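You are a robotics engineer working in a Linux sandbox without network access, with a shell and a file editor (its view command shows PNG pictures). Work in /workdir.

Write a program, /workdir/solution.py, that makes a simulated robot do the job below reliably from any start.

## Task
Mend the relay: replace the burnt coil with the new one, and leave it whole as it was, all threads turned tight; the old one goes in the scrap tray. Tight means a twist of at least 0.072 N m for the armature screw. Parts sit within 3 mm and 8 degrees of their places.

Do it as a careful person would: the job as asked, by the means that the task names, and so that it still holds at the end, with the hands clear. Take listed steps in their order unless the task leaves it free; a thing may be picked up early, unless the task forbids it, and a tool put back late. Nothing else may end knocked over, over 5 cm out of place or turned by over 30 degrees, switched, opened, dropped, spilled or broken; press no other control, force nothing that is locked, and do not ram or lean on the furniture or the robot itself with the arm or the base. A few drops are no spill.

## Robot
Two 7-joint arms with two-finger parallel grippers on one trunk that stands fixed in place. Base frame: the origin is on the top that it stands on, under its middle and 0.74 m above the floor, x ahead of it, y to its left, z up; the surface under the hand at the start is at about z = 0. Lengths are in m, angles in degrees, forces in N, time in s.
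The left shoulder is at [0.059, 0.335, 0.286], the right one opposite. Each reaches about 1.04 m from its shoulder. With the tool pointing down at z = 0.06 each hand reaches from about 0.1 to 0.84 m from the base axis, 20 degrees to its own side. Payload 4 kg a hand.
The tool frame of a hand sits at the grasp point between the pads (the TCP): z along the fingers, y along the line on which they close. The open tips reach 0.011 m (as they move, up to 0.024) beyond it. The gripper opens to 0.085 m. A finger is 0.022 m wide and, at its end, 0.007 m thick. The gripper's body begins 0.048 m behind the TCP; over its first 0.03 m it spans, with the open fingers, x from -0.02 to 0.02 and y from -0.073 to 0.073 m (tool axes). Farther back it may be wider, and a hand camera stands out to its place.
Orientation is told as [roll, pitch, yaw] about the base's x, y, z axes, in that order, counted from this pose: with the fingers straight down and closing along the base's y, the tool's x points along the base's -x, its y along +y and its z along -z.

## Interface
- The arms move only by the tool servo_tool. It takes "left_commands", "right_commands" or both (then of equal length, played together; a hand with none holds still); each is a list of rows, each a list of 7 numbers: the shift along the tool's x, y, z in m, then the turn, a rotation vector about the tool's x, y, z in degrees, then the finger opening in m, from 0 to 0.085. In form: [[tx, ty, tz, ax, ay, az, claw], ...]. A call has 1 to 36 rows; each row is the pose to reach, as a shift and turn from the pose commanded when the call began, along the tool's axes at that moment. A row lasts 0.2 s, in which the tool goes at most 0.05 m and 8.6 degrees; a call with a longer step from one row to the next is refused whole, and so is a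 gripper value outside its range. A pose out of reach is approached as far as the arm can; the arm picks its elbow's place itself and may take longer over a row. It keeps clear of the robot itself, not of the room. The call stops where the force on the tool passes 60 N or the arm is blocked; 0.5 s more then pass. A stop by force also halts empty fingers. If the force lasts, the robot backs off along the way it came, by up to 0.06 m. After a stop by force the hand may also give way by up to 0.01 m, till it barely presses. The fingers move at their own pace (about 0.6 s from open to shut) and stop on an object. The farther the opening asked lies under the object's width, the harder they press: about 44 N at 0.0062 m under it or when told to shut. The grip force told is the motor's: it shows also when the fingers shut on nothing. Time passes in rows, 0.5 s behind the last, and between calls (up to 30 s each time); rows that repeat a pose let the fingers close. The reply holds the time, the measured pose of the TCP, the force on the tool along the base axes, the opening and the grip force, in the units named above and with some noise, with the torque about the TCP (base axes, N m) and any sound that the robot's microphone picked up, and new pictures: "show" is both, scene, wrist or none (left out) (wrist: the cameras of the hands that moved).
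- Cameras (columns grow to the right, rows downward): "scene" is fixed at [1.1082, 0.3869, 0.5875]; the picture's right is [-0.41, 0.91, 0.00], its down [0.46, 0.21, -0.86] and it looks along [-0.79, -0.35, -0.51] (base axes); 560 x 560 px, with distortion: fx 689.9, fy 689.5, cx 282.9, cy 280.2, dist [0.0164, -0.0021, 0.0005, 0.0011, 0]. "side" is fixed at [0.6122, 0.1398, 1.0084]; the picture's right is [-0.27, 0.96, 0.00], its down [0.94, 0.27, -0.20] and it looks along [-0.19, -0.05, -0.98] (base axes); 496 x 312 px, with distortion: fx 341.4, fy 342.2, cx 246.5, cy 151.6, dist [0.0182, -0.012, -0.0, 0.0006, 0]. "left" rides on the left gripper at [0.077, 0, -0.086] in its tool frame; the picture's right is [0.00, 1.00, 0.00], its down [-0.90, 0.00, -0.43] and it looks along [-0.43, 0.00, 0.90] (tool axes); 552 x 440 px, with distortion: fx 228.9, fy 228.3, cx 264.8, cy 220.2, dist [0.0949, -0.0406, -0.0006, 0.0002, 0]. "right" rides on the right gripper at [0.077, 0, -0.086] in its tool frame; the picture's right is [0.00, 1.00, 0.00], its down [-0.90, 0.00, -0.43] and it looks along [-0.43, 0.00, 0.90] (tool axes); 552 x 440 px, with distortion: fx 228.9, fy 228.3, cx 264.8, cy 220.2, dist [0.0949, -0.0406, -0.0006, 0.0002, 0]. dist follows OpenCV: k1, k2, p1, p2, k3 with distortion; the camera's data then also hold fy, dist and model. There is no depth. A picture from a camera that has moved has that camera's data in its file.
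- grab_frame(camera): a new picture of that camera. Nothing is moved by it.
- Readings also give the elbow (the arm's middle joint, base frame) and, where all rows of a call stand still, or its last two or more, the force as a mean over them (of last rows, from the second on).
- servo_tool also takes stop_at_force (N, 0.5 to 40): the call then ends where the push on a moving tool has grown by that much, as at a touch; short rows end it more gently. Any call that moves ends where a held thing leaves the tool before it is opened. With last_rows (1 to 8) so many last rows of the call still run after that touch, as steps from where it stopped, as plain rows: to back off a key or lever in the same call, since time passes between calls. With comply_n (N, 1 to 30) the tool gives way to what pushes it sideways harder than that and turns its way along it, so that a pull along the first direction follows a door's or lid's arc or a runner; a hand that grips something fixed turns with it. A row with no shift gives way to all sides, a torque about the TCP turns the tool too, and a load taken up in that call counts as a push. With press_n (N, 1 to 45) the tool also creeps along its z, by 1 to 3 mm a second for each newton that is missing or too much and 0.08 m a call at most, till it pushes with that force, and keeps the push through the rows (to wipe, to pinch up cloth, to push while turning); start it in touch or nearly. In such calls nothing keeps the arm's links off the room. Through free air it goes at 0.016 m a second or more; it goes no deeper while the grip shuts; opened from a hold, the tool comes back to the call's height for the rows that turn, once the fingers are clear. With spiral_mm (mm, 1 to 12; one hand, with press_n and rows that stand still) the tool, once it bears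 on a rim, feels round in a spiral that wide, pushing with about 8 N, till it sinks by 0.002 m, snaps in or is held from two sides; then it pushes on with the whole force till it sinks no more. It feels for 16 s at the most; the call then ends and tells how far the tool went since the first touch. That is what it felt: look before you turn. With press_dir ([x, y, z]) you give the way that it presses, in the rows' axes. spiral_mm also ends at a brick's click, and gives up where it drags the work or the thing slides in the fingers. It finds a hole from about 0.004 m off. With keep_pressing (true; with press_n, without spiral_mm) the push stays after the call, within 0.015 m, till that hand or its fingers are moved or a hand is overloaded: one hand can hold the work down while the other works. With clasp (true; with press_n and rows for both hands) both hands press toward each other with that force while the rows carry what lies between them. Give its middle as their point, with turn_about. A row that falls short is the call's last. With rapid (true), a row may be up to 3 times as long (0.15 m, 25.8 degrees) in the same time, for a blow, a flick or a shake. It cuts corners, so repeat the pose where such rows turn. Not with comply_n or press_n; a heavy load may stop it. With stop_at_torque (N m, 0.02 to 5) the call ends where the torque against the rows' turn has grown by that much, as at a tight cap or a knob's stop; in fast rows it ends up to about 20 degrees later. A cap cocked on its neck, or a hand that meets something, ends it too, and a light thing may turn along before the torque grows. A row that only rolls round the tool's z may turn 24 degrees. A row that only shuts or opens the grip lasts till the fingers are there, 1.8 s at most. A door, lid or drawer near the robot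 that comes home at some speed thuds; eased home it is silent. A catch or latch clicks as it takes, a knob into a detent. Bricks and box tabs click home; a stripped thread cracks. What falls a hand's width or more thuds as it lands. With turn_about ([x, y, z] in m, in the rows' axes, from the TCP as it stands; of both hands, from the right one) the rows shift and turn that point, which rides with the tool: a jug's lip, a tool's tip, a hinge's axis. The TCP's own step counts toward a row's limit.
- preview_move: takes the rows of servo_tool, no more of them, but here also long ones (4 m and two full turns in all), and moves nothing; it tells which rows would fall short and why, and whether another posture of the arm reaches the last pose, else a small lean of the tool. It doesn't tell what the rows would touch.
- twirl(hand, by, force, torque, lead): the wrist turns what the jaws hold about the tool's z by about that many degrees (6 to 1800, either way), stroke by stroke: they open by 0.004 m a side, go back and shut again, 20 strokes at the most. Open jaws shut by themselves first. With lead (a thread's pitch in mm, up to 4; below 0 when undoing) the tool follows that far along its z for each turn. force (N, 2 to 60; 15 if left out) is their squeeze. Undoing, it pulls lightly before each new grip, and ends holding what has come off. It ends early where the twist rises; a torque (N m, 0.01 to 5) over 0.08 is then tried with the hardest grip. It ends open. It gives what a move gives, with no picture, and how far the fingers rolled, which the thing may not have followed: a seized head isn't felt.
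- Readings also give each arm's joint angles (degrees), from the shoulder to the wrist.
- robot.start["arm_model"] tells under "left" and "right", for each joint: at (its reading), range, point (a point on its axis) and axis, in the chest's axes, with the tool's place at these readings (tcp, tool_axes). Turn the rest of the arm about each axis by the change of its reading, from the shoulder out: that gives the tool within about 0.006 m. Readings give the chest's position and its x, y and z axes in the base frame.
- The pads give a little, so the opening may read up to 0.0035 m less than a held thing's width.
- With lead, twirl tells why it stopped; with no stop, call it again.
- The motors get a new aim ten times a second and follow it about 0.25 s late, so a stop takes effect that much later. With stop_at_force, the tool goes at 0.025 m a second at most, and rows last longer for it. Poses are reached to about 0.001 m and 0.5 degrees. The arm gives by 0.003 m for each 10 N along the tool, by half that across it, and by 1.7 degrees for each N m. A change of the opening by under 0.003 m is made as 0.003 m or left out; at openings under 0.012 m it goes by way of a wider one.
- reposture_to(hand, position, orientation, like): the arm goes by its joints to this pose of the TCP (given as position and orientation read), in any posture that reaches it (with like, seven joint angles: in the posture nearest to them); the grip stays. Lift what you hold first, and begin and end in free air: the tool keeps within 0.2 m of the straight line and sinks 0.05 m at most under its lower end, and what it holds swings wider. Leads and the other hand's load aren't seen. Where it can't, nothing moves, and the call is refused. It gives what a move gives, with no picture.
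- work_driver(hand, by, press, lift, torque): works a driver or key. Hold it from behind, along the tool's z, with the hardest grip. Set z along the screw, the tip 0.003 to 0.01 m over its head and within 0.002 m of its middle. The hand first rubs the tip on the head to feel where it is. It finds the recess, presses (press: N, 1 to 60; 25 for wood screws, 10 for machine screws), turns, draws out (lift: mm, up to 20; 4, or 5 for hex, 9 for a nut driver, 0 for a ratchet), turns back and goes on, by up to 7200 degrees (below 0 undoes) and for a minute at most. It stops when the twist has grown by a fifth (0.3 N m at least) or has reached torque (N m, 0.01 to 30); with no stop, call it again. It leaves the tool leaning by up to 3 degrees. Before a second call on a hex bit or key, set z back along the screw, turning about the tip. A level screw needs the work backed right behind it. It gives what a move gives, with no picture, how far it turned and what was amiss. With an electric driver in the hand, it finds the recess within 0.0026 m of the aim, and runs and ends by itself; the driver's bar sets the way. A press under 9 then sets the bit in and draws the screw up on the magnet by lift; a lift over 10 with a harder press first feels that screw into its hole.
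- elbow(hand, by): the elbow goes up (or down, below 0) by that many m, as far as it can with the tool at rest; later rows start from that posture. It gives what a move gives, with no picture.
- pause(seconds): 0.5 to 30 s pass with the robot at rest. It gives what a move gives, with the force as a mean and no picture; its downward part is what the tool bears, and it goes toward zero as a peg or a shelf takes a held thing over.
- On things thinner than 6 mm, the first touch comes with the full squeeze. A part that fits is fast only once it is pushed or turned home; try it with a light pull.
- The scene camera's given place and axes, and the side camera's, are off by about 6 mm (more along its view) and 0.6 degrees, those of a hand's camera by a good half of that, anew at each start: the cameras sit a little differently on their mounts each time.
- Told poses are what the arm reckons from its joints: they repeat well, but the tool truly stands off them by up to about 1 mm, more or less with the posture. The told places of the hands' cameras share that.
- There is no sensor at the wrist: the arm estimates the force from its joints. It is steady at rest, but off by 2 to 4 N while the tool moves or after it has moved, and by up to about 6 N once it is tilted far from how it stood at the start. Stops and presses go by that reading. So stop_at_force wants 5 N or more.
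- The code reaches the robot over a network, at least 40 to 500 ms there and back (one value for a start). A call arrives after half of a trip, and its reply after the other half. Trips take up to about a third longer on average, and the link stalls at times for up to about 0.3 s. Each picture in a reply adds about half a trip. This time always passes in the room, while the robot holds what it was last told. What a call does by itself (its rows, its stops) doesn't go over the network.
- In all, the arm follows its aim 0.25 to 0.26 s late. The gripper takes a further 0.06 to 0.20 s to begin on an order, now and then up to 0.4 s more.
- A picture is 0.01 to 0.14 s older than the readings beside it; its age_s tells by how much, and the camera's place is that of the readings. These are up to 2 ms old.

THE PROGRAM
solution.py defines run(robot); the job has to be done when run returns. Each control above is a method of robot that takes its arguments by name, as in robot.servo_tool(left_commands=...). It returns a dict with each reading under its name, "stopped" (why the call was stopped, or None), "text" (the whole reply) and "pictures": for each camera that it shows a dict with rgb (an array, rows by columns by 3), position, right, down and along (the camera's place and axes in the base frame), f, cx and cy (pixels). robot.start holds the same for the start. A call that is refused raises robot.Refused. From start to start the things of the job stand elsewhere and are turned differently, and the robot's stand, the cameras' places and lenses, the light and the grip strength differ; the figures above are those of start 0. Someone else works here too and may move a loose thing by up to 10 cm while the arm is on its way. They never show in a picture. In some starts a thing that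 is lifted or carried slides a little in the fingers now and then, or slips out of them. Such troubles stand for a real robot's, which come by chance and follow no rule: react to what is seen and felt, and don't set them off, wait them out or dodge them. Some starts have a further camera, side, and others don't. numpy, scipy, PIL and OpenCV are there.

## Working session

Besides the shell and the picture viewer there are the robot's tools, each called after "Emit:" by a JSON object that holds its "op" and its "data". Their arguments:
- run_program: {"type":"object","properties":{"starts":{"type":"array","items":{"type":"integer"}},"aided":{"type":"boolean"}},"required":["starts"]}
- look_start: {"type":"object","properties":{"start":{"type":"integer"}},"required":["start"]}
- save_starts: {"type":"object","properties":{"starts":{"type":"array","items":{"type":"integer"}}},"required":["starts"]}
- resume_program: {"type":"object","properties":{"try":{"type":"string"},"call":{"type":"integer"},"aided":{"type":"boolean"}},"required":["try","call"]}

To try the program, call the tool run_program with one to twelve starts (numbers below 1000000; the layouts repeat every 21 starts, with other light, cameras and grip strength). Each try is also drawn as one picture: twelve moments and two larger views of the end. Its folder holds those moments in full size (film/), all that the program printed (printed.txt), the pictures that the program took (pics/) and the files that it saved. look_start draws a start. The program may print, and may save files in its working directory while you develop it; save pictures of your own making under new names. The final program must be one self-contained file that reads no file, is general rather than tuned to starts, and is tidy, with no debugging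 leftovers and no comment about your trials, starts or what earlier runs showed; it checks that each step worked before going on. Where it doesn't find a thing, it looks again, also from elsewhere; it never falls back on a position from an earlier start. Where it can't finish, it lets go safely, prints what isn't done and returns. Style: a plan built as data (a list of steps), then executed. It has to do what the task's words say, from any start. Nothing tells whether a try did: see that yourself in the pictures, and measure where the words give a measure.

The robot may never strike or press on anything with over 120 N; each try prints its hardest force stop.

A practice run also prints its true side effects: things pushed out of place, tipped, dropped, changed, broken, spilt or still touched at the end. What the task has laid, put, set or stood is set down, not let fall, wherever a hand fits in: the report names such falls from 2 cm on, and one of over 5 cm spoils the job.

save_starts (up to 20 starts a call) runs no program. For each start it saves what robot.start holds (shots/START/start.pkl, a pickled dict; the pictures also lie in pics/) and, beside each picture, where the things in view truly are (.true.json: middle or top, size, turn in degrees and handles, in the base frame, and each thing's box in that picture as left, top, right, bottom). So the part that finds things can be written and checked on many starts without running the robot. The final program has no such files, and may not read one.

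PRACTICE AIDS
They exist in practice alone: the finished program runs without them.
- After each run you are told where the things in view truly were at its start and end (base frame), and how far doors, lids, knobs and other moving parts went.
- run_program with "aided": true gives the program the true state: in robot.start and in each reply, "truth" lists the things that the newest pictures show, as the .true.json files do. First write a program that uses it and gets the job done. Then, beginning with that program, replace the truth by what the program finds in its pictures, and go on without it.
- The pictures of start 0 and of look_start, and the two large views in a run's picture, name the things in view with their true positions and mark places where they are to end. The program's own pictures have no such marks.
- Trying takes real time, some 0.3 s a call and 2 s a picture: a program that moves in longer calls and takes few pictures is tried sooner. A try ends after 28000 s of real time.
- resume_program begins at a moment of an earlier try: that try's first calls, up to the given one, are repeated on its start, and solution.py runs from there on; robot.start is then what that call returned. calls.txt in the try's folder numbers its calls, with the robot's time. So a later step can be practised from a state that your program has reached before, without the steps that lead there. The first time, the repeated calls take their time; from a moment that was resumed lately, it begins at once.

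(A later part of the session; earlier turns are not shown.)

```bash
cd /workdir && cat dev/m_find.py dev/m_bench.py
```

```text
# ---------------------------------------------------------------- finding things

def best_of(fits):
    return max(fits, key=lambda fit: fit[0], default=(0, None))


def about(part, pose, change, axes=np.eye(3)):
    """The pose after a change that is given in these axes, about the part's middle."""
    pivot = frame(apply(pose, part.middle), axes)
    return pivot @ change @ inv(pivot) @ pose


def pixel_size(view, point):
    return max(apply(inv(view.pose), point)[2], 0.05) / view.focal[0]


def ranked(part, view, poses, span, others=(), axes=np.eye(3)[:2]):
    """Each pose, shifted by up to span to where it looks most like the part, with that likeness; best first."""
    found = []
    for pose in poses:
        shifts = grid(span, 2.5 * pixel_size(view, apply(pose, part.middle)), axes)
        scores = view.likeness(part, pose, shifts, others)
        found.append((scores.max(), frame(shifts[scores.argmax()]) @ pose))
    return sorted(found, key=lambda item: -item[0])


def refine(part, view, pose, freedom, others=(), axes=np.eye(3)):
    """The pose fitted to the edges, free by so much along and about the axes, and its likeness."""
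    def place(x):
        return about(part, pose, nudge(x), axes)

    pose = place(fit_edges([(view, part.solids, place, [(part.unseen, pose), *others])], freedom, faint=part.faint))
    return view.likeness(part, pose, others=others)[0], pose


def turn_step(part, view, point):
    return min(15.0, math.degrees(5 * pixel_size(view, point) / norm(part.high - part.low) * 2))


def guesses(part, view, top, near, radius):
    """Poses at rest, turned every way, that put the part's mark on a patch of its colour (if it has one)."""
    for rest in part.rests:
        mark = apply(rest, part.mark if part.colour else part.middle)
        if part.colour:
            found = [(view.on_level([pixel], top + mark[2])[0], area) for pixel, area in view.blobs(part.colour)]
            points = [p for p, area in found if 0.3 < math.sqrt(area) * pixel_size(view, p) / part.patch < 1.7]
        else:
            points = vec(*near[:2], top + mark[2]) + grid(min(radius, 0.15), 0.03)
            points = points[view.sees(points)]
        for point in points:
            if norm(point[:2] - near[:2]) < radius:
                period = part.period if abs(rest[2, 2]) > 0.99 else 360
                for yaw in np.arange(0, period, turn_step(part, view, point)):
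                    yield flat(*point, yaw) @ frame(-mark) @ rest


def calibrate(hand, relay, views):
    """Find how the hand's camera sits on its mount from views of the relay; gives the relay's pose too."""
    pose = relay.pose.copy()
    pose[:3, 3] = np.median([ranked(relay, view, [pose], 0.015)[0][1][:3, 3] for view in views], 0)

    def through(view, x):
        return view.pose @ inv(nudge(x[6:])) @ inv(view.pose)

    for reaches, pads in (((7, 6, 5, 4, 3), []), ((4, 3, 2, 2), []), ((3, 3, 2, 1.5, 1.5), views[::2])):
        sightings = [(v, relay.solids, lambda x, v=v: through(v, x) @ pose @ nudge(x), [(relay.unseen, pose)])
                     for v in views]
        sightings += [(v, PADS, lambda x, v=v: through(v, x) @ v.tool, None) for v in pads]
        x = fit_edges(sightings, [0.005, 0.005, 0.0015, 0, 0, 2] + [0.004] * 3 + [0.5] * 3, reaches)
        pose, hand.mount = pose @ nudge(x), hand.mount @ nudge(x[6:])
    return min(view.likeness(relay, pose)[0] for view in views), pose


def in_fingers(part, view, held):
    """The part's pose in the tool's frame, changed only if it has clearly slid or pivoted between the pads."""
    axes = view.tool[:3, :3]
    step = turn_step(part, view, view.tool[:3, 3])
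    poses = [view.tool @ turn(y=a) @ held for a in np.arange(-round(35 / step), round(35 / step) + 1) * step]
    starts = [view.tool @ held] + [pose for _, pose in ranked(part, view, poses, 0.014, axes=axes.T[::2])[:3]]
    fits = [refine(part, view, pose, (0.003, 0.0005, 0.003, 0.5, 4, 0.5), axes=axes) for pose in starts]
    score, pose = best_of(fits)
    if score > max(view.likeness(part, starts[0])[0] + 0.13, part.sure):
        return inv(view.tool) @ pose
    return held


def pinched(part, held, round_side):
    """The part's pose in the tool's frame once the pads have centred and squared it."""
    normal = held[1, :3] * ((1, 1, 0) if round_side else abs(held[1, :3]) == abs(held[1, :3]).max())
    R = rot(*np.degrees(np.cross(held[:3, :3] @ normal / norm(normal), (0, 1, 0)))) @ held[:3, :3]
    return frame(apply(held, part.middle) * (1, 0, 1) - R @ part.middle, R)


def driver_in_hand(tip):
    """The pose in the tool's frame of a driver that is held from behind and has its tip here."""
    return frame(tip, rot(*np.degrees([-tip[1], tip[0], 0]) / tip[2]) @ rot(0, 0, -90))


def locate_tip(sightings, tip):
    """Where the driver's tip is in a hand, from (view, that hand's pose) pairs, and how sure that is."""
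    shaft, end = (BLADE[:2] + [Round(2.8, (back, -15.4), rims=(False, True))] for back in (-45, -20))
    shifts = grid(0.012, 0.001, np.eye(3))
    scores = np.mean([view.likeness(Part('shaft', shaft), tool @ driver_in_hand(tip), shifts @ tool[:3, :3].T)
                      for view, tool in sightings], 0)
    tip = tip + shifts[scores.argmax()]
    x = fit_edges([(view, end, lambda x, tool=tool: frame(x[3:]) @ tool @ driver_in_hand(tip + x[:3]), None)
                   for view, tool in sightings], [0.002] * 3 + [0.0007] * 3, (3, 2, 1.5, 1.5))
    return scores.max(), tip + x[:3]


def tab_contrast(view, side):
    """How clearly a row of three tabs shows under the edge of a coil's foot that faces along the side's x."""
    across, height = np.meshgrid(np.linspace(-0.0095, 0.0095, 39), np.linspace(0.001, 0.005, 9))
    points = np.stack([np.full_like(across, 0.015), across, height], -1)
    profile = sample(view.soft, view.project(apply(side, points))).mean(0)
    u = across[0] / 0.0124
    terms = np.c_[np.cos(2 * np.pi * u), np.ones_like(u), u, u * u]
    return norm(np.linalg.lstsq(terms, profile, rcond=None)[0][0])


# ---------------------------------------------------------------- finding, taking and putting

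LEVEL = (0.004, 0.004, 0, 0, 0, 5)
FREE = (0.004, 0.004, 0.004, 5, 5, 5)
AHEAD = vec(0.48, 0.1, 0)
STATIONS = [down((0.6, 0.17, 0.28), 10, -15), down((0.32, 0.17, 0.32)), down((0.36, 0.17, 0.33), 180)]
RIGHT_REST = down((0.42, -0.29, 0.42), 180)
DRIVER_GRIP = down((-0.019, 0, 0.026), 180)

# The TCP's height over an upright part's foot, the opening to come with and the width to expect.
GRIPS = {'cover': (0.05, WIDE, 0.055), 'armature': (0.0255, 0.045, 0.022),
         'burnt coil': (0.04, 0.055, 0.034), 'new coil': (0.026, 0.06, 0.036)}


class Bench:
    """What is known of the things on the table, and how the hands handle them."""

    def __init__(self, robot):
        self.link = Link(robot)
        self.left, self.right = Hand(self.link, 'left'), Hand(self.link, 'right')
        self.parts = make_parts()
        self.relay, self.cover, self.armature, self.burnt, self.coil, self.driver, self.tray = self.parts.values()
        self.overviews = []

    @property
    def top(self):
        return 0 if self.relay.pose is None else self.relay.pose[2, 3]

    def seat(self, part):
        return self.relay.pose @ SEATS[part.name]

    def seated(self, part):
        """Whether the part's pose is that of its place in the relay."""
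        if part.name not in SEATS:
            return False
        miss = inv(self.seat(part)) @ part.pose
        return norm(miss[:3, 3]) < 0.004 and miss[2, 2] > 0.99 and abs(wrap(heading(miss), part.period)) < 8

    def besides(self, part):
        return [p for p in self.parts.values() if p is not part and p.state != 'lost']

    def in_front(self, part, pose):
        """The shapes that may hide the part, leaving out the one that it is in."""
        def contains(other):
            point = apply(inv(other.pose) @ pose, part.middle)
            return (point > other.low).all() and (point < other.high).all()

        return [([*p.solids, *p.unseen], p.pose) for p in self.besides(part) if not contains(p)]

    def relief(self, part, margin):
        return Relief(self.besides(part), self.top, margin)

    # ------------------------------------------------------------ seeing

    def fit(self, part, view, pose):
        """The likeness and pose of the part's edges in a view; it is taken to lie level unless it clearly doesn't."""
        others = self.in_front(part, pose)
        level = refine(part, view, pose, LEVEL, others)
        if part.state in ('parked', 'fitted') or part in (self.relay, self.cover, self.tray):
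            return level
        tilted = refine(part, view, level[1], FREE, others)
        return tilted if tilted[0] > level[0] + 0.03 else level

    def match(self, part, view, pose):
        """The likeness and pose of the part in a view, close to this pose."""
        step = turn_step(part, view, apply(pose, part.middle))
        turned = [about(part, pose, turn(z=step * i)) for i in range(-2, 3)]
        starts = [pose, ranked(part, view, turned, 0.012, self.in_front(part, pose))[0][1]]
        return best_of(self.fit(part, view, start) for start in starts)

    def search(self, part, view, near, radius, wrong=()):
        """The likeness and pose of what looks most like the part in a view, away from places known to be wrong."""
        taken = np.vstack([AHEAD + 9, *(apply(p.pose, p.points) for p in self.besides(part) if p is not self.relay)])
        poses = list(guesses(part, view, self.top, near, radius))
        if part.colour and part.name in SEATS:
            poses.append(self.seat(part))
        tried, fits = [*wrong] * 3, []
        for _, pose in ranked(part, view, poses, 0.015):
            centre = apply(pose, part.middle)
            if (np.linalg.norm(taken - centre, axis=1).min() > 0.01
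                    and sum(norm(centre - other) < 0.03 for other in tried) < 3):
                tried.append(centre)
                fits.append(self.fit(part, view, pose))
            if len(fits) == 7:
                break
        return best_of(fits)

    def accept(self, part, score, pose):
        if score > part.sure:
            part.pose = pose
            part.state = 'fitted' if self.seated(part) else 'loose'
        return score > part.sure

    def vantages(self, point, distance, rolls):
        """Poses from which the left camera sees a point, the hand keeping to the open part of the table."""
        target = vec(max(point[0], 0.3), max(point[1], AHEAD[1]), point[2])
        poses = [self.left.aimed(target, distance, self.left.leaning(target, roll=roll)) for roll in rolls]
        return [pose for pose in poses if self.left.reaches(pose)]

    def find(self, part):
        """Look for a lost part, first around where it was, then all over the table; two views have to agree."""
        if part.state != 'lost':
            return
        left, wrong, plan = self.left, [], []
        self.make_room(left)
        left.opening = WIDE
        near = AHEAD if part.pose is None else vec(*part.centre[:2], self.top)
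        if part.pose is not None:
            plan = [(pose, near, 0.25) for pose in self.vantages(near, 0.33, (0, -70, 70))]
        if part is not self.cover or norm(near - self.relay.pose[:3, 3]) > 0.05:
            aside = [shift(0.04, 0.07) @ station @ turn(z=-40) for station in STATIONS]
            plan += [(pose, near if part is self.cover else AHEAD, 0.6) for pose in STATIONS[::-1] + aside]
        for station, around, radius in plan:
            left.go(station)
            score, pose = self.search(part, left.look(), around, radius, wrong)
            if score > 0.85 * part.sure:
                for vantage in self.vantages(apply(pose, part.middle), 0.24, (35, -35)):
                    left.go(vantage)
                    if self.accept(part, *self.match(part, left.look(), pose)):
                        return
                wrong.append(apply(pose, part.middle))
        if part is not self.cover or norm(near - self.relay.pose[:3, 3]) > 0.05:
            raise Stuck(f'the {part.name} is nowhere to be seen')
        part.pose, part.state = self.seat(part), 'fitted'

    def follow(self, part, view):
        """Bring the part's pose up to date from a view; gives how far it is from where it was thought to be."""
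        before = part.centre
        score, pose = self.match(part, view, part.pose)
        if score < part.sure:
            state, part.state = part.state, 'loose'
            wider, elsewhere = self.search(part, view, before, 0.16)
            if wider > max(part.sure, score + 0.1):
                pose = elsewhere
            elif score > 0.7 * part.sure:
                part.state = state
            else:
                part.lose()
                raise Retry(f'the {part.name} is not where it was')
        part.pose = pose
        return norm(part.centre - before)

    def measure(self, hand):
        """Look at the relay from all round, to learn its pose as this arm reckons it and how the camera sits."""
        self.make_room(hand)
        hand.opening = WIDE
        target, views = apply(self.relay.pose, (0, 0, 0.04)), []
        for roll, lean, distance in ((150, 10, 0.27), (60, 5, 0.2), (-30, 15, 0.2), (-120, 5, 0.2), (-120, 20, 0.28)):
            goal = hand.aimed(target, distance, hand.leaning(target, lean, roll))
            if not views:
                hand.go(goal)
            views.append(hand.look(goal))
        mount = hand.mount
        score, pose = calibrate(hand, self.relay, views)
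        if score < self.relay.sure:
            hand.mount = mount
            raise Retry(f'the {hand.side} camera does not show the relay clearly')
        if hand is self.left:
            self.relay.pose = pose
            for part in self.parts.values():
                if part.state == 'fitted':
                    part.pose = self.seat(part)
        else:
            hand.offset = hand.offset + (pose - self.relay.pose)[:3, 3]
        return views

    # ------------------------------------------------------------ handling

    def make_room(self, hand):
        """Take the other hand out of this one's way."""
        if hand is self.left:
            other, goal = self.right, RIGHT_REST
        else:
            other, goal = self.left, down((0.48, self.relay.pose[1, 3] + 0.33, 0.3), 180)
        if norm((other.pose - goal)[:3, 3]) > 0.02:
            other.rise(0.2)
            if other is self.right:
                if other.pose[0, 3] > 0.3:
                    other.rise(0.34)
                else:
                    other.travel(down((0.36, -0.08, 0.36), 180))
            other.travel(goal)

    def best(self, hand, goals, width, part):
        """Which of these tool poses, given in order of preference, the arm takes with the least trouble."""
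        relief, points = self.relief(part, 0.006), hand_points(width)

        def trouble(i):
            return (not hand.reaches(goals[i]), max(math.ceil(relief.sunk(apply(goals[i], points)) / 0.004), 0),
                    hand.cramped(goals[i]))

        return min(range(len(goals)), key=trouble)

    def grips(self, hand, part):
        """Ways to take the part as it lies: tool poses, the opening to come with and the width to expect."""
        pose = part.pose
        if part is self.driver:
            return [pose @ inv(part.rests[0]) @ DRIVER_GRIP @ turn(z=roll) for roll in (0, 180)], 0.06, 0.028
        height, opening, width = GRIPS[part.name]
        if pose[2, 2] < 0.8:
            ups = [pose[:3, 2]] if pose[2, 2] > -0.6 else [pose[:3, 1], -pose[:3, 1]]
            point = part.centre if part is self.armature else apply(pose, (0, 0, 0.032))
            goals = [down(point, math.degrees(math.atan2(-up[1], -up[0])), -30) for up in ups]
            floor = max(self.top, apply(pose, part.points)[:, 2].min()) + 0.002
            width = 0.07 if part is self.armature else 0.034
            lowest = apply(goals[0], hand_points(width))[:, 2].min()
            return [goal @ shift(z=min(lowest - floor, 0) / 0.87) for goal in goals], min(width + 0.026, WIDE), width
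        if part.state == 'loose' and part in (self.coil, self.burnt):
            point = apply(pose, (0, 0, 0.033))
            return [frame(point, rot(0, 0, swing) @ hand.leaning(point)) @ shift(z=-0.006)
                    for swing in (0, 25, -25, 55, -55, 90, -90, 180)], 0.06, 0.034
        yaws = (0, 180) if (part is self.armature) == (pose[0, 0] > 0) else (180, 0)
        return [pose @ down((0, 0, height), yaw) for yaw in yaws], opening, width

    def pick(self, hand, part):
        """Close the hand on the part, following it with the camera on the way in."""
        self.find(part)
        self.make_room(hand)
        goals, opening, width = self.grips(hand, part)
        state, fixed = part.state, part.state == 'fitted' and part is not self.armature
        proper = state == 'fitted' or state == 'parked' and part is self.driver
        choice = 0 if proper else self.best(hand, goals, opening, part)

        def goal():
            return self.grips(hand, part)[0][choice]

        def look(*goals):
            view = hand.look(*goals)
            if self.follow(part, view) > 0.02 or part.state != state:
                raise Retry(f'the {part.name} has been moved')

        hand.opening = WIDE
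        hand.go(goal() @ shift(z=-0.14))
        if not fixed:
            look()
        hand.opening = opening
        if not fixed:
            look(goal() @ shift(z=-0.05))
        hand.move(goal() @ shift(z=-0.05), rest=1)
        if not hand.advance(goal() @ shift(z=-0.001)):
            if not fixed:
                part.lose()
            raise Retry(f'the fingers met something on their way to the {part.name}')
        hand.settle(goal())
        if not fixed:
            look()
            if norm((goal() - hand.pose)[:3, 3]) > 0.006:
                raise Retry(f'the {part.name} has shifted')
        if not hand.close(width):
            part.lose()
            raise Retry(f'the grip on the {part.name} is not right')
        round_side = part is self.driver or state == 'loose' and part in (self.coil, self.burnt)
        hand.take(part, pinched(part, inv(hand.pose) @ part.pose, round_side))

    def review_hold(self, hand):
        if hand.part in (self.armature, self.burnt, self.coil):
            hand.held = in_fingers(hand.part, hand.look(), hand.held)

    def carry(self, hand, *goals):
        """Take what the hand holds to above the last goal, as low as the other things allow."""
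        relief = self.relief(hand.part, 0.016)
        points = np.vstack([apply(hand.held, hand.part.points), hand_points(hand.width)])
        poses = [hand.pose] + hand.path(goals, 0.02, 7)
        heights = []
        for pose in poses:
            body = apply(pose, points)
            heights.append(pose[2, 3] + max(relief.sunk(body) + 0.016, self.top + 0.026 - body[:, 2].min()))
        heights[0], heights[-1] = max(heights[0], poses[0][2, 3]), max(heights[-1], poses[-1][2, 3] + 0.02)
        hill = np.minimum(np.maximum.accumulate(heights), np.maximum.accumulate(heights[::-1])[::-1])
        hand.move(*(at_height(pose, hill[max(i - 1, 0):i + 2].max()) for i, pose in enumerate(poses)), rest=1)

    def bring(self, hand, place, *via):
        """Carry the held part over a place and lower it till it touches; gives how much too high it stands."""
        self.carry(hand, *via, place @ inv(hand.held))
        held = hand.held
        self.review_hold(hand)
        if hand.held is not held:
            self.carry(hand, place @ inv(hand.held))
        return hand.lower(place @ inv(hand.held))

    def release(self, hand, state, pose):
        """Let go, back off and give a view of the part."""
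        part = hand.part
        hand.let_go()
        part.state, part.pose = state, pose
        hand.move(hand.pose @ shift(z=-0.05), step=0.02)
        hand.opening = WIDE
        return hand.look(hand.pose @ shift(z=-0.04))

    def spot(self, part):
        """A bare place on the open side of the relay, near the one that suits this part."""
        x, y = self.relay.pose[:2, 3]
        wish = {self.coil: (0.48, y + 0.19), self.cover: (0.62, y + 0.2), self.armature: (x + 0.03, y + 0.1),
                self.burnt: (x - 0.06, y + 0.11), self.driver: (0.36, y + 0.13)}[part]
        wish, relief = vec(*wish, self.top), self.relief(part, 0.04)
        reach = norm(part.high - part.low) / 2 + 0.005
        disc = np.array([p for p in grid(reach, 0.006) if norm(p) < reach])

        def cost(spot):
            points = spot + disc
            seen = [view.clutter(points) for view in self.overviews if view.sees(points).all()]
            return norm(spot - wish) + min(seen, default=0.1) + (relief.sunk(points) > 0.003) * (1 - norm(spot - wish))

        return min((s for s in wish + grid(0.16, 0.02) if 0.085 < s[1] - y < 0.215 and 0.35 < s[0] < 0.72), key=cost)

    def set_down(self, hand):
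        """Put the held part on a bare spot, as nearly upright as the grip allows."""
        part = hand.part
        self.review_hold(hand)
        for rest in (part.rests[0], turn(x=90), turn(x=-90), turn(y=90), turn(y=-90), turn(x=180)):
            tool = rest @ inv(hand.held)
            if tool[2, 2] < -0.35 and tool[2, 0] > -0.7:
                break
        lowest = min(apply(rest, part.points)[:, 2].min(), apply(tool, hand_points(hand.width))[:, 2].min() + 0.001)
        origin = frame(-vec(*apply(rest, part.middle)[:2], lowest)) @ rest
        spot = self.spot(part)
        places = [flat(*spot, yaw + 45 * (part is self.coil)) @ origin for yaw in (0, 90, 180, 270)]
        places.sort(key=lambda place: norm(rotvec(place @ inv(hand.pose @ hand.held))))
        place = places[self.best(hand, [place @ inv(hand.held) for place in places], hand.width + 0.02, part)]
        self.bring(hand, place)
        place = shift(z=self.top - apply(place, part.points)[:, 2].min()) @ place
        self.follow(part, self.release(hand, 'parked' if rest is STILL else 'loose', place))
```

```bash
cd /workdir && cat dev/m_job.py
```

```text
# ---------------------------------------------------------------- the job

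SCREW_X = -0.025
HALF_PITCH = 0.00035
# Heights over the table of a driver's tip that sits in the screw.
TIGHT, HALFWAY, UNDONE = 0.081, 0.0833, 0.0854
TIP = vec(0, 0, 0.168)
HANDLE_WIDTH = 0.0285
AIMS = 0.001 * np.array([(0, 0), (1, 0), (-1, 0), (0, 1), (0, -1), (0, 0), (2, 0), (-2, 0), (0, 2), (0, -2)])


class Job(Bench):
    """The steps of the repair. Each one can be begun again after a setback."""

    def __init__(self, robot):
        super().__init__(robot)
        self.level = TIGHT
        self.driver_place = None
        self.tab_trust = None

    def survey(self):
        left = self.left
        self.make_room(left)
        self.overviews = []
        for station in STATIONS:
            left.go(station)
            self.overviews.append(left.look())
        self.spot_out(self.relay, self.overviews)
        views = self.overviews + self.measure(left)[::4]
        for part in (self.cover, self.armature, self.burnt):
            part.pose, part.state = self.seat(part), 'fitted'
        for part in (self.tray, self.driver, self.coil):
            self.spot_out(part, views)

    def spot_out(self, part, views):
        part.lose()
        if not self.accept(part, *best_of(self.search(part, view, AHEAD, 0.6) for view in views)):
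            self.find(part)

    def measure_relay(self):
        self.measure(self.left)
        self.measure(self.right)

    # ------------------------------------------------------------ the parts

    def lift(self, part):
        """Take a part in the left hand and draw it off what it stands on."""
        left = self.left
        self.find(part)
        screwed_on = part is self.armature and part.state == 'fitted'
        self.pick(left, part)
        if not screwed_on:
            left.slide(0.012, 0.002)
            return
        gripped = left.pose
        stopped = left.slide(0.012, 0.001, stop_at_force=8)['stopped']
        if not stopped:
            self.review_hold(left)
        if stopped or apply(inv(self.relay.pose) @ left.pose @ left.held, (-0.033, 0, 0))[2] < 0.08:
            left.advance(gripped)
            self.release(left, 'fitted', self.seat(part))
            raise Unscrew('the screw still holds the armature')

    def set_aside(self, name):
        part = self.parts[name]
        for _ in range(4):
            if part.state == 'parked':
                return
            self.lift(part)
            self.set_down(self.left)
        raise Retry(f'the {name} does not stand')

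    def ready_coil(self):
        """Stand the new coil on the table, and turn its frame so that its tabs are on the y sides."""
        left, coil = self.left, self.coil
        if coil.state == 'parked' and self.tab_trust is not None:
            return
        self.tab_trust = None
        self.set_aside(coil.name)
        contrast, first = {}, 225 + wrap(heading(coil.pose) - 225, 90)
        for yaw in (first, first + 90):
            goal = left.aimed(apply(coil.pose, (0, 0, 0.015)), 0.17, facing(0, -40, yaw))
            goal[2, 3] += max(self.relief(None, 0.01).sunk(apply(goal, hand_points(WIDE))) + 0.01, 0)
            if not contrast:
                left.go(goal)
            view = left.look(goal)
            if self.follow(coil, view) > 0.01 or coil.state != 'parked':
                raise Retry('the new coil has been moved')
            side = 90 * round((yaw + 180 - heading(coil.pose)) / 90)
            contrast[side % 180] = tab_contrast(view, coil.pose @ turn(z=side)) + 0.03
        left.move(left.pose @ shift(z=-0.04))
        self.tab_trust = min(abs(math.log(contrast[90] / contrast[0])), 2)
        if contrast[0] > contrast[90]:
            coil.pose = coil.pose @ turn(z=90)

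    def in_tray(self, part):
        point = apply(inv(self.tray.pose), part.centre)
        return (abs(point) < (0.055, 0.04, 0.04)).all()

    def scrap_coil(self):
        left, burnt, tray = self.left, self.burnt, self.tray
        self.find(tray)
        self.find(burnt)
        if self.in_tray(burnt):
            return
        if burnt.state != 'fitted':
            self.set_aside(burnt.name)
        self.lift(burnt)

        def place():
            square = flat(*tray.pose[:3, 3], wrap(heading(tray.pose), 180)) @ shift(0.015, 0, 0.004)
            return self.facing_left_arm(square)

        via = [down((self.relay.pose[0, 3] - 0.09, self.relay.pose[1, 3], 0.1), 180)]
        for _ in range(3):
            self.carry(left, *via, shift(z=0.04) @ place() @ inv(left.held))
            via = []
            if self.follow(tray, left.look()) < 0.008:
                break
        if abs(self.bring(left, place())) > 0.009:
            tray.lose()
            raise Retry('the burnt coil did not reach the floor of the tray')
        self.follow(burnt, self.release(left, 'parked', place()))
        if not self.in_tray(burnt):
            raise Retry('the burnt coil is not in the tray')

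    def facing_left_arm(self, place):
        """The place of a held part that is the same both ways round, the way that has the camera on the far side."""
        return place if (place @ inv(self.left.held))[0, 0] > 0 else place @ turn(z=180)

    def too_high(self, place):
        return (self.left.pose @ self.left.held - place)[2, 3]

    def confirm_seated(self, part, place):
        self.follow(part, self.release(self.left, 'fitted', place))
        miss = inv(place) @ part.pose
        if part.state != 'fitted' or norm(miss[:2, 3]) > 0.0027 or abs(heading(miss)) > 6:
            part.state = 'loose'
            raise Retry(f'the {part.name} does not sit in its place')

    def fit_coil(self):
        left, coil = self.left, self.coil
        self.find(coil)
        if coil.state == 'fitted':
            return
        self.ready_coil()
        self.lift(coil)
        seat = self.facing_left_arm(self.seat(coil))
        if self.bring(left, seat) > 0.003:
            left.press(8, spiral_mm=4)
        left.press(12)
        if self.too_high(seat) > 0.0025:
            self.tab_trust -= 1.5
            if self.tab_trust < 0:
                self.tab_trust, left.held = 1, left.held @ turn(z=90)
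            raise Retry('the new coil does not go into its socket')
        self.confirm_seated(coil, seat)

    def fit_armature(self):
        armature = self.armature
        self.find(armature)
        if armature.state == 'fitted':
            return
        self.set_aside(armature.name)
        self.lift(armature)
        if self.bring(self.left, self.seat(armature)) > 0.003:
            raise Retry('the armature does not lie down on its posts')
        self.confirm_seated(armature, self.seat(armature))
        self.level = UNDONE

    def snaps(self, forces):
        return any('heard: snap' in self.left.press(force)['text'] for force in forces)

    def fit_cover(self):
        left, cover = self.left, self.cover
        self.find(cover)
        if cover.state != 'fitted':
            self.set_aside(cover.name)
        self.lift(cover)
        seat = self.facing_left_arm(self.seat(cover))
        if self.bring(left, seat) > 0.004:
            left.press(8, spiral_mm=5)
        if self.too_high(seat) > 0.008:
            raise Retry('the cover does not go over the relay')
        snapped = self.snaps((15, 23, 30))
        if not snapped and self.too_high(seat) > 0.004:
            raise Retry('the cover does not go onto the base')
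        self.release(left, 'fitted', seat)
        if not snapped:
            self.push_cover_home()

    def push_cover_home(self):
        """Press on the cover's top with the shut fingers."""
        left = self.left
        touch = self.seat(self.cover) @ down((0, 0, self.cover.high[2] + 0.023), 180)
        left.opening = 0
        left.move(shift(z=0.03) @ touch, rest=4)
        left.advance(shift(z=-0.003) @ touch)
        snapped = self.snaps((20, 35, 45))
        high = (left.pose - touch)[2, 3]
        left.slide(0.04, 0.01)
        if not snapped and high > 0.001:
            raise Retry('the cover does not snap on')

    # ------------------------------------------------------------ the driver

    @property
    def wielding(self):
        """Whether the left hand holds the driver from behind."""
        return self.left.part is self.driver and self.left.held[2, 2] > 0.9

    def meeting(self):
        """The poses of the right and the left hand in which they pass the driver."""
        right = frame((0.35, self.relay.pose[1, 3] + 0.15, 0.15), rot(0, 0, 8) @ rot(45, 0, 0) @ facing(0, 0, 90))
        return right, right @ inv(DRIVER_GRIP) @ self.driver.rests[0] @ inv(driver_in_hand(TIP))

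    def hand_over(self, giver, taker, goal, held):
        taker.move(goal @ shift(z=-0.06), rest=1)
        arrived = taker.advance(goal)
        if arrived:
            taker.settle(goal)
        giver.check_hold()
        if not (arrived and taker.close(HANDLE_WIDTH)):
            raise Retry(f'the {taker.side} hand did not get hold of the driver')
        taker.take(self.driver, held)
        giver.let_go()

    def fetch_driver(self):
        """The right hand picks the driver up across its handle and passes it to the left one."""
        left, right, driver = self.left, self.right, self.driver
        give, take = self.meeting()
        self.find(driver)
        lying = driver.pose @ inv(driver.rests[0])
        driver.pose, driver.state = flat(*lying[:2, 3], self.top, heading(lying)) @ driver.rests[0], 'parked'
        self.pick(right, driver)
        self.driver_place = right.pose @ right.held
        right.slide(0.01, 0.002)
        right.rise(0.15)
        right.travel(give)
        right.settle(give)
        left.opening = 0.05
        left.travel(take @ shift(z=-0.1))
        self.hand_over(right, left, take, driver_in_hand(TIP))

    def gauge_tip(self):
        """Measure with the right camera where the driver's tip is in the left hand."""
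        left, right = self.left, self.right
        give, take = self.meeting()
        if norm((left.pose - take)[:3, 3]) > 0.02:
            left.slide(0.04, 0.01)
            left.travel(shift(z=0.06) @ take)
            left.move(take)
        if norm((right.pose - give)[:3, 3]) > 0.12:
            right.opening = 0.06
            right.travel(at_height(give @ shift(z=-0.14), 0.33))
            right.move(give @ shift(z=-0.14))
        right.move(give @ shift(z=-0.07), give @ shift(0.06, 0, -0.07))
        sightings = []
        for rolls in ((90,), (0, -90), (0,)):
            left.move(*(take @ turn(z=roll) for roll in rolls), rest=2)
            sightings.append((right.look(), left.pose))
        score, tip = best_of(locate_tip(sightings, left.held[:3, 3] + (0, 0, dz)) for dz in (0, -0.012, 0.012))
        right.move(give @ shift(z=-0.07))
        if score < 0.28:
            raise Retry('the right camera does not show the driver\'s tip')
        left.held = driver_in_hand(tip)

    def return_driver(self):
        """Lay the driver back where it was taken from, out of whichever hand, or from where it has fallen."""
        left, right, driver = self.left, self.right, self.driver
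        if self.wielding:
            self.gauge_tip()
            give, take = self.meeting()
            slid = TIP - left.held[:3, 3]
            closer = min(slid[2], 0.008)
            offer = take @ shift(0.28 * slid[0], 0.28 * slid[1], closer)
            left.move(offer, rest=1)
            left.settle(offer)
            self.hand_over(left, right, give, shift(x=closer - slid[2]) @ inv(DRIVER_GRIP) @ driver.rests[0])
            left.move(offer @ shift(z=-0.1), step=0.03)
        elif self.driver_place is None:
            return
        elif right.part is None:
            self.find(driver)
            if not any(right.reaches(goal @ shift(z=-0.14)) for goal in self.grips(right, driver)[0]):
                self.lift(driver)
                self.set_down(left)
            self.pick(right, driver)
            if self.armature.state == 'fitted':
                self.armature.lose()
        self.make_room(right)
        if right.pose[2, 3] > 0.1:
            right.travel(at_height(self.driver_place @ inv(right.held), 0.15))
        self.bring(right, self.driver_place)
        self.follow(driver, self.release(right, 'parked', self.driver_place))
        if norm(driver.centre - apply(self.driver_place, driver.middle)) > 0.025:
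            raise Retry('the driver does not lie in its place')
        self.driver_place = None

    def stroke(self, sense, aim, force):
        """Set the tip on the screw and turn it; gives the tip's height while it presses, and whether the screw is tight."""
        left, tip = self.left, self.left.held[:3, 3]
        goal = self.relay.pose @ down((SCREW_X + aim[0], aim[1], self.level + 0.008), 150 + 90 * sense) @ frame(-tip)
        if norm((left.pose - goal)[:2, 3]) > 0.03:
            self.make_room(left)
            left.move(shift(z=0.07) @ left.pose)
            left.travel(shift(z=0.06) @ goal)
        left.move(goal, step=0.01, rest=1)
        left.settle(goal, tip)
        wrist = left.read('joint angles')[6]

        def twist(degrees, rows, torque):
            steps = [STILL] * 5 + [turn(z=sense * degrees * (i + 1) / rows) for i in range(rows)]
            stop = {'stop_at_torque': torque} if sense > 0 else {}
            return 'torque' in (left.send(steps, press_n=force, turn_about=tip.tolist(), **stop)['stopped'] or '')

        stopped = twist(90 if sense > 0 and self.level < TIGHT + 0.0008 else 179.9, 22, 0.3)
        level = apply(inv(self.relay.pose) @ left.pose, tip)[2]
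        tight = stopped and twist(24, 12, 0.25)
        left.slide(0.008, 0.003)
        back = np.clip(left.arm.sense * (wrist - left.read('joint angles')[6]), -179.9, 179.9)
        left.send([turn(z=back * min(i + 1, 9) / 9) for i in range(10)])
        return level, tight

    def strokes(self, sense):
        """Work the screw. After each stroke with the tip in the recess, give its heights since it was last gauged."""
        levels, misses, aim, stalls = [], [], 0, 0
        self.gauge_tip()
        for _ in range(70):
            level, tight = self.stroke(sense, AIMS[aim % len(AIMS)], min(6 + 3 * stalls, 12))
            change = level - self.level + sense * HALF_PITCH
            if abs(change) < 0.001 if levels else change < 0.0016:
                self.level, misses = level, []
                levels.append(level)
                yield levels, tight
                idle = len(levels) > 6 and sense * (levels[-7] - level) < 0.0005
                if not idle or sense < 0 and level > HALFWAY:
                    continue
                stalls, aim = stalls + 1, aim + 1
                if sense > 0 and level > HALFWAY and stalls > 1:
                    raise Unscrew('the screw does not find its thread')
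            elif not levels:
                misses.append(level)
                aim += 1
                if len(misses) < 5:
                    continue
                self.level, misses = min(misses), []
            self.gauge_tip()
            levels = []
        raise Retry('the screw does not follow the driver')

    def undo_screw(self):
        if not self.wielding:
            self.return_driver()
            self.find(self.armature)
            if self.armature.state != 'fitted':
                return
            self.fetch_driver()
        needed = (UNDONE - self.level) / HALF_PITCH + 2
        for count, (levels, _) in enumerate(self.strokes(-1), 1):
            if count >= needed and len(levels) > 3 and levels[-1] > HALFWAY and levels[-1] - levels[-4] < 0.0006:
                return

    def tighten_screw(self):
        if not self.wielding:
            self.return_driver()
            self.fit_armature()
            self.fetch_driver()
        for levels, tight in self.strokes(1):
            if tight and levels[-1] > HALFWAY:
                raise Unscrew('the screw binds before it is down')
            if tight:
                return

    # ------------------------------------------------------------ setbacks and the end

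    def recover(self):
        """Draw the empty hands back, and put down what the hands hold but for a driver that is at work."""
        for hand in (self.right, self.left):
            if hand.part is None and hand.pose[2, 3] < 0.22:
                if hand.opening == 0:
                    hand.let_go()
                hand.move(hand.pose @ shift(z=-0.09), step=0.02)
        if self.right.part:
            self.return_driver()
        if self.left.part and not self.wielding:
            self.set_down(self.left)

    def clear_hands(self):
        self.make_room(self.left)
        self.make_room(self.right)

    def give_up(self):
        def lay_down(hand):
            if hand.part:
                hand.advance(at_height(hand.pose, self.top + 0.025))
                hand.let_go()
            hand.rise(SAFE_HEIGHT)

        for action in (self.recover, self.return_driver, lambda: lay_down(self.left), lambda: lay_down(self.right)):
            try:
                action()
            except (Retry, Stuck, self.link.robot.Refused):
                continue


PLAN = [
    ('look the table over', Job.survey),
    ('stand the new coil ready', Job.ready_coil),
    ('take the cover off', Job.set_aside, 'cover'),
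    ('measure the open relay', Job.measure_relay),
    ('undo the armature screw', Job.undo_screw),
    ('put the screwdriver back', Job.return_driver),
    ('take the armature off', Job.set_aside, 'armature'),
    ('put the burnt coil in the scrap tray', Job.scrap_coil),
    ('fit the new coil', Job.fit_coil),
    ('put the armature on', Job.fit_armature),
    ('tighten the armature screw', Job.tighten_screw),
    ('put the screwdriver back again', Job.return_driver),
    ('snap the cover on', Job.fit_cover),
    ('take the hands clear', Job.clear_hands),
]
MOST_SETBACKS = 8


def run(robot):
    job, setbacks = Job(robot), [0] * len(PLAN)
    index, troubled = 0, False
    while index < len(PLAN):
        text, action, *arguments = PLAN[index]
        try:
            if troubled:
                job.recover()
            action(job, *arguments)
            index, troubled = index + 1, False
        except (Retry, Stuck, robot.Refused) as trouble:
            print(f'{text}: {trouble}')
            setbacks[index] += 1
            if isinstance(trouble, Stuck) or setbacks[index] > MOST_SETBACKS:
                job.give_up()
                print('Not done:', '; '.join(step[0] for step in PLAN[index:]))
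                return
            if isinstance(trouble, Unscrew):
                index = [step[1] for step in PLAN].index(Job.undo_screw)
            troubled = True
    print('The relay is mended.')
```

```bash
cd /workdir && cat dev/d_log.py dev/lab2.py mk py; ls runs | tail -12; ls dev
```

```text
# ---- development only: logging against the truth
import pickle, traceback
np.set_printoptions(precision=2,suppress=True,linewidth=220)
class D: calls=0; t=0; truth={}; fresh=set(); n=0; tag=''; f=open('log.txt','w'); job=None; rest={}; last=''
TN={'cover':'relay cover','armature':'relay armature','burnt coil':'burnt coil','new coil':'coil','driver':'cross screwdriver','tray':'scrap tray'}
def log(*a): print(f'[{D.calls} t{D.t:.0f}]',*a,file=D.f,flush=True)
def note(rep):
    t=rep.get('truth') or []
    if isinstance(t,dict): t=t['things']
    for x in t:
        if 'centre' not in x: continue
        n=x['name']; D.truth[n]=x; c=vec(*x['centre'])
        h=next((h for h in((D.job.left,D.job.right) if D.job else()) if h.part and TN[h.part.name]==n),None)
        if h:
            o=apply(inv(h.pose),c); old=D.rest.get((n,h.side)); D.rest.pop(n,None)
            if old is None or np.abs(o-old).max()>.0026:
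                log('INHAND' if old is None else 'SLIDE',n,h.side,o*1e3,'belief',apply(h.held,h.part.middle)*1e3,'yaw',x['yaw'],'tilt',x['tilt'],'z',c[2]); D.rest[n,h.side]=o
        else:
            D.rest.pop((n,'left'),None); D.rest.pop((n,'right'),None); old=D.rest.get(n)
            if old is None or np.abs(c-old).max()>.004:
                if n!='armature screw': log('AT' if old is None else 'MOVED',n,x['centre'],'yaw',x['yaw'],'tilt',x['tilt'])
                D.rest[n]=c
def err(part,pose):
    t=D.truth.get(TN.get(part.name))
    if t is None or pose is None: return ''
    lying=pose@inv(part.rests[0])
    return f"err {(apply(pose,part.middle)-t['centre'])*1e3} yaw {wrap(heading(lying)-t['yaw'],min(part.period,180)):.1f} tilt {math.degrees(math.acos(np.clip(lying[2,2],-1,1))):.0f}/{t['tilt']}"
def patch(cls,name):
    def deco(f):
        old=getattr(cls,name); setattr(cls,name,lambda s,*a,**k:f(old,s,*a,**k))
    return deco
@patch(Link,'call')
def _(old,s,name,**k):
    try: rep=old(s,name,**k)
    except s.robot.Refused as e:
        log('REFUSED',name,str(e)[:200]); raise
    D.calls+=1; D.t=rep['time_s']; note(rep)
    odd=[l for l in rep['text'].split('\n') if l.strip() and not l.startswith(('left_','right_','chest','time_s','stopped in','picture','truth')) and not any(w in l for w in('joints allow','hardest press','stops so far'))]
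    if odd and name!='reposture_to' or any('heard' in l for l in odd): log('TEXT',[l[:160] for l in odd])
    if rep['stopped'] and not('stop_at_force' in k and 'grew' in rep['stopped']): log('STOPPED',rep['stopped'][:170])
    return rep
@patch(View,'__init__')
def _(old,s,pic,hand):
    old(s,pic,hand); D.n+=1; pic=dict(pic); pic['rgb']=cv2.imencode('.png',pic['rgb'])[1]
    name=[f.name for f in traceback.extract_stack() if f.name not in('_','<lambda>','look','__init__','<genexpr>')][-1]; s.name=D.last=f'{D.n:03d}_{name}'
    state={p.name:(p.state,p.pose) for p in D.job.parts.values()}
    pickle.dump(dict(pic=pic,side=hand.side,last={k:v for k,v in hand.link.readings.items() if k not in('pictures','text','truth')},truth=dict(D.truth),mount=hand.mount,offset=hand.offset,state=state,held=hand.held,part=hand.part and hand.part.name),open(f'S_{s.name}.pkl','wb'))
@patch(Job,'__init__')
def _(old,s,robot): old(s,robot); D.job=s; note(robot.start)
@patch(Bench,'match')
def _(old,s,part,view,pose):
    r=old(s,part,view,pose); log(' match',part.name,part.state,view.name,f'{r[0]:.2f} d',(apply(r[1],part.middle)-apply(pose,part.middle))*1e3,err(part,r[1])); return r
@patch(Bench,'search')
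def _(old,s,part,view,*a):
    r=old(s,part,view,*a); log(' search',part.name,view.name,f'{r[0]:.2f}',None if r[1] is None else apply(r[1],part.middle)*1e3,err(part,r[1])); return r
@patch(Bench,'measure')
def _(old,s,h):
    r=old(s,h); log(' measure',h.side,s.relay.pose[:3,3]*1e3,f'{heading(s.relay.pose):.2f}','offset',h.offset*1e3); return r
@patch(Bench,'spot')
def _(old,s,p):
    r=old(s,p); log(' spot',p.name,r*1e3); return r
@patch(Bench,'review_hold')
def _(old,s,h):
    b=h.held; old(s,h)
    if h.held is not b: log(' REVIEW',h.part.name,D.last,(apply(h.held,h.part.middle)-apply(b,h.part.middle))*1e3,rotvec(h.held@inv(b)),err(h.part,h.pose@h.held))
@patch(Hand,'lower')
def _(old,s,g):
    r=old(s,g); log(' lower',s.part.name,f'{r*1e3:.1f}',(s.pose-g)[:2,3]*1e3,'q',np.round(s.read('joint angles')),err(s.part,s.pose@s.held)); return r
@patch(Hand,'press')
def _(old,s,f,**k):
    r=old(s,f,**k); log(' press',f,k,s.pose[:3,3]*1e3,s.read('wrist_force')); return r
@patch(Hand,'close')
def _(old,s,w):
    r=old(s,w); log(' close',s.side,r,s.width,s.read('wrist_force'),s.read('orientation'),'q',np.round(s.read('joint angles'))); return r
@patch(Job,'stroke')
def _(old,s,sense,aim,force):
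    S='armature screw'; a=D.truth.get(S,{}).get('yaw',0); r=old(s,sense,aim,force); t=D.truth.get(S)
    log(' stroke',sense,aim*1e3,force,f'level {r[0]*1e3:.1f}',r[1],*(('d',(-sense*(t['yaw']-a))%360,'top',t['foot_top_z'][1]) if t else())); return r
def _tip(sightings,tip,old=locate_tip):
    r=old(sightings,tip); t=D.truth.get(TN['driver'])
    log(' tip',f'{r[0]:.2f}',(r[1]-TIP)*1e3,'true',t and round((apply(inv(sightings[-1][1]),t['centre'])[2]+.1023-.168)*1e3,1)); return r
locate_tip=_tip
def _tabs(view,side,old=tab_contrast):
    r=old(view,side); t=D.truth.get('coil'); log(' tabs',view.name,f'{r:.3f}','true side',t and abs(round(wrap(heading(side)-t['yaw'],180)))); return r
tab_contrast=_tabs
def _cal(*a,old=calibrate):
    r=old(*a); log(' calibrate',f'{r[0]:.2f}'); return r
calibrate=_cal
def _step(text,f):
    def g(job,*a):
        log('==',text)
        try: return f(job,*a)
        except Exception as e:
            log('TROUBLE',type(e).__name__,e,[f'{x.name}:{x.lineno}' for x in traceback.extract_tb(e.__traceback__) if x.name not in('_','<lambda>','g')]); raise
    return g
_w={}
for _s in PLAN:
    if _s[1] not in _w: _w[_s[1]]=_step(_s[1].__name__,_s[1])
PLAN=[(s[0],_w[s[1]],*s[2:]) for s in PLAN]
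Job.undo_screw=_w[Job.undo_screw]; Job.recover=_step('recover',Job.recover)
def run(robot,old=run):
    old(robot); log('END',{n:(t['centre'],t['yaw'],t['tilt']) for n,t in D.truth.items()}); print('calls',D.calls,'time',D.t)
import os; os.environ['MODS']='geom hand shape view parts find bench job'
from lab import *
TN={'cover':COV,'armature':ARM,'burnt coil':OLD,'new coil':NEW,'driver':DRV,'tray':'scrap tray'}
class Off(Job):
    def __init__(s):
        s.parts=make_parts(); s.relay,s.cover,s.armature,s.burnt,s.coil,s.driver,s.tray=s.parts.values(); s.overviews=[]
def load(run,n):
    """view number n of a run, with a bench in the state of that moment"""
    f=glob.glob(f"/workdir/runs/{run.replace('/','_start')}/S_{n:03d}_*.pkl")[0]; d=raw(f); h=FH(d['side']); L=d['last']
    h.mount=d['mount']; h.pose=frame(L[h.side+'_position']-d['offset'],facing(*L[h.side+'_orientation'])); h.width=L[h.side+'_gripper_width']
    v=View(d['pic'],h); v.truth=d['truth']; v.name=d['name']; v.extra=d; v.last=L; b=Off()
    for k,(st,P) in d['state'].items(): b.parts[k].state,b.parts[k].pose=st,P
    return v,b
def err(part,pose,v):
    t=v.truth.get(TN.get(part.name))
    if t is None or pose is None: return ''
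    lying=pose@inv(part.rests[0])
    return f"err {((apply(pose,part.middle)-t['centre'])*1e3).round(1)} yaw {wrap(heading(lying)-t['yaw'],min(part.period,180)):.1f} tilt {math.degrees(math.acos(np.clip(lying[2,2],-1,1))):.0f}/{t['tilt']}"
#!/bin/bash
# mk [dev]: build solution.py
cd /workdir; cat dev/m_{geom,hand,shape,view,parts,find,bench,job}.py > solution.py
[ -n "$1" ] && cat "${@/#/dev/}" >> solution.py
python -m py_compile solution.py && wc -l solution.py; python -m pyflakes solution.py 2>/dev/null | grep -v "redefinition"
#!/bin/bash
PYTHONPATH=/workdir/dev:$PYTHONPATH exec python "$@"
021_start0
021_start11
021_start15
021_start16
021_start17
021_start2
021_start4
021_start9
022_start15
023_start15
024_start2
024_start4
a_job.py
a_log.py
base.py
cal.py
cal2.py
chk.py
d_log.py
data.py
kin.py
lab.py
lab2.py
m_bench.py
m_find.py
m_geom.py
m_hand.py
m_job.py
m_parts.py
m_shape.py
m_view.py
mk.sh
old_hand.py
p1.py
parts.py
parts2.py
tip.py
v.py
vis0.py
x_tq.py
```

```bash
cd /workdir && cut -c1-200 runs/024_start4/log.txt | head -120
```

```text
[0 t0] AT coil [0.864, 0.262, 0.024] yaw 140.0 tilt 16
[0 t0] AT relay armature [0.552, 0.12, 0.084] yaw 180.0 tilt 0
[0 t0] AT relay cover [0.55, 0.12, 0.06] yaw 180.0 tilt 0
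[0 t0] AT burnt coil [0.556, 0.12, 0.053] yaw 180.0 tilt 0
[0 t0] AT cross screwdriver [0.332, 0.174, 0.015] yaw -36.0 tilt 0
[0 t0] AT scrap tray [0.31, -0.008, 0.015] yaw -167.0 tilt 0
[0 t0] AT leaflet [0.669, -0.081, 0.133] yaw 176.0 tilt 0
[0 t0] == survey
[2 t13] AT kitting board [0.78, 0.163, 0.008] yaw -166.0 tilt 0
[7 t29]  search relay 001_survey 0.81 [553.83 121.51  48.4 ] 
[7 t29]  search relay 002_survey 0.60 [550.41 119.43  48.4 ] 
[7 t29]  search relay 003_survey 0.10 [333.61 181.14  48.4 ] 
[13 t59]  calibrate 0.62
[13 t59]  measure left [550.88 120.48   0.52] 0.34 offset [0. 0. 0.]
[13 t59]  search tray 001_survey 0.10 [570.27 125.85  15.12] err [260.27 133.85   0.12] yaw -16.8 tilt 0/0
[13 t59]  search tray 002_survey 0.79 [312.44  -7.48  15.12] err [2.44 0.52 0.12] yaw 0.4 tilt 0/0
[13 t59]  search tray 003_survey 0.71 [312.25  -9.55  15.12] err [ 2.25 -1.55  0.12] yaw 3.1 tilt 0/0
[13 t59]  search tray 004_measure 0.00 None 
[13 t59]  search tray 008_measure 0.16 [321.4   17.64  15.12] err [11.4  25.64  0.12] yaw -1.3 tilt 0/0
[13 t59]  search driver 001_survey 0.22 [552.41 -35.78  11.96] err [ 220.41 -209.78   -3.04] yaw 54.8 tilt 0/0
[13 t59]  search driver 002_survey 0.57 [333.14 174.4   11.96] err [ 1.14  0.4  -3.04] yaw 0.2 tilt 0/0
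[13 t59]  search driver 003_survey 0.61 [333.76 173.32  11.96] err [ 1.76 -0.68 -3.04] yaw 0.5 tilt 0/0
[13 t59]  search driver 004_measure 0.23 [584.31 -28.99  11.96] err [ 252.31 -202.99   -3.04] yaw 11.9 tilt 0/0
[13 t59]  search driver 008_measure 0.66 [333.34 173.94  14.09] err [ 1.34 -0.06 -0.91] yaw -0.6 tilt 1/0
[13 t59]  search new coil 001_survey 0.49 [870.08 267.75  21.43] err [ 6.08  5.75 -2.57] yaw 24.2 tilt 0/16
[13 t59]  search new coil 002_survey 0.00 None 
[13 t59]  search new coil 003_survey 0.00 None 
[13 t59]  search new coil 004_measure 0.14 [ 702.66 -227.64   18.32] err [-161.34 -489.64   -5.68] yaw 35.9 tilt 90/16
[13 t59]  search new coil 008_measure 0.47 [874.11 267.12  21.98] err [10.11  5.12 -2.02] yaw 36.7 tilt 5/16
[13 t59] == ready_coil
[16 t81]  match new coil loose 009_pick 0.39 d [-6.22 -7.96  0.  ] err [-0.15 -2.21 -2.57] yaw 1.6 tilt 0/16
[16 t81]  search new coil 009_pick 0.51 [857.48 256.54  21.42] err [-6.52 -5.46 -2.58] yaw 8.2 tilt 180/16
[17 t88]  match new coil loose 010_pick 0.28 d [10.46  2.35  0.  ] err [ 3.94 -3.11 -2.58] yaw 19.1 tilt 180/16
[17 t88]  search new coil 010_pick 0.53 [889.06 252.65  21.25] err [25.06 -9.35 -2.75] yaw 9.3 tilt 175/16
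[17 t88] TROUBLE Retry the new coil has been moved ['ready_coil:1254', 'set_aside:1244', 'lift:1226', 'pick:1089', 'look:1081']
[17 t88] == recover
[18 t92] == ready_coil
[22 t97]  match new coil loose 011_pick 0.50 d [-9.04  2.82  0.  ] err [16.01 -6.53 -2.75] yaw 9.0 tilt 175/16
[23 t99]  match new coil loose 012_pick 0.55 d [ 6.1  -2.18  0.  ] err [22.11 -8.71 -2.75] yaw 4.9 tilt 175/16
[29 t109]  match new coil loose 013_pick 0.44 d [ 3.45 -8.09  0.  ] err [ 25.56 -15.81  -2.75] yaw 1.3 tilt 175/16
[29 t109] TROUBLE Retry the new coil has shifted ['ready_coil:1254', 'set_aside:1244', 'lift:1226', 'pick:1099']
[29 t109] == recover
[30 t111] TROUBLE Retry the left hand fell short of its goal ['recover:1558', 'move:239']
[30 t111] == recover
[31 t113] == ready_coil
[35 t120]  match new coil loose 014_pick 0.45 d [-12.28   8.01   0.  ] err [13.29 -7.8  -2.75] yaw 12.9 tilt 175/16
[36 t122]  match new coil loose 015_pick 0.55 d [9.57 1.31 0.  ] err [22.86 -6.49 -2.75] yaw 9.3 tilt 175/16
[42 t131]  match new coil loose 016_pick 0.41 d [ 4.41 -7.98  0.  ] err [ 27.26 -14.47  -2.75] yaw 5.6 tilt 175/16
[42 t131]  search new coil 016_pick 0.45 [890.95 247.6   21.73] err [ 26.95 -13.4   -2.27] yaw 5.2 tilt 177/16
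[42 t131] TROUBLE Retry the new coil has shifted ['ready_coil:1254', 'set_aside:1244', 'lift:1226', 'pick:1099']
[42 t131] == recover
[43 t136] TROUBLE Retry the left hand fell short of its goal ['recover:1558', 'move:239']
[43 t136] == recover
[44 t137] == ready_coil
[48 t142]  match new coil loose 017_pick 0.53 d [-12.41   8.26  -0.19] err [14.86 -6.2  -2.94] yaw 14.5 tilt 169/16
[49 t144]  match new coil loose 018_pick 0.60 d [ 7.95 -0.22  0.  ] err [22.8  -6.43 -2.94] yaw 1.6 tilt 169/16
[55 t154]  match new coil loose 019_pick 0.38 d [ -0.4  -11.44   0.  ] err [ 23.4  -17.87  -2.94] yaw -1.2 tilt 169/16
[55 t154]  search new coil 019_pick 0.49 [888.   243.68  21.42] err [ 25.   -17.32  -2.58] yaw -3.8 tilt 180/16
[55 t154] TROUBLE Retry the new coil has shifted ['ready_coil:1254', 'set_aside:1244', 'lift:1226', 'pick:1099']
[55 t154] == recover
[56 t159] TROUBLE Retry the left hand fell short of its goal ['recover:1558', 'move:239']
[56 t159] == recover
[57 t161] == ready_coil
[61 t166]  match new coil loose 020_pick 0.52 d [-11.96   9.84   0.43] err [13.03 -7.48 -3.15] yaw -2.9 tilt 174/16
[62 t168]  match new coil loose 021_pick 0.60 d [ 5.57 -3.5   0.6 ] err [ 18.61 -10.98  -2.55] yaw -8.7 tilt 173/16
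[68 t177]  match new coil loose 022_pick 0.50 d [-0.13 -7.24  0.  ] err [ 18.47 -18.21  -1.55] yaw -13.3 tilt 173/16
[68 t177] TROUBLE Retry the new coil has shifted ['ready_coil:1254', 'set_aside:1244', 'lift:1226', 'pick:1099']
[68 t177] == recover
[69 t180] TROUBLE Retry the left hand fell short of its goal ['recover:1558', 'move:239']
[69 t180] == recover
[71 t182] END {'coil': ([0.863, 0.261, 0.024], 140.0, 16), 'relay armature': ([0.552, 0.12, 0.084], 180.0, 0), 'relay cover': ([0.55, 0.12, 0.06], 180.0, 0), 'burnt coil': ([0.556, 0.12, 0.053], 180.0
```

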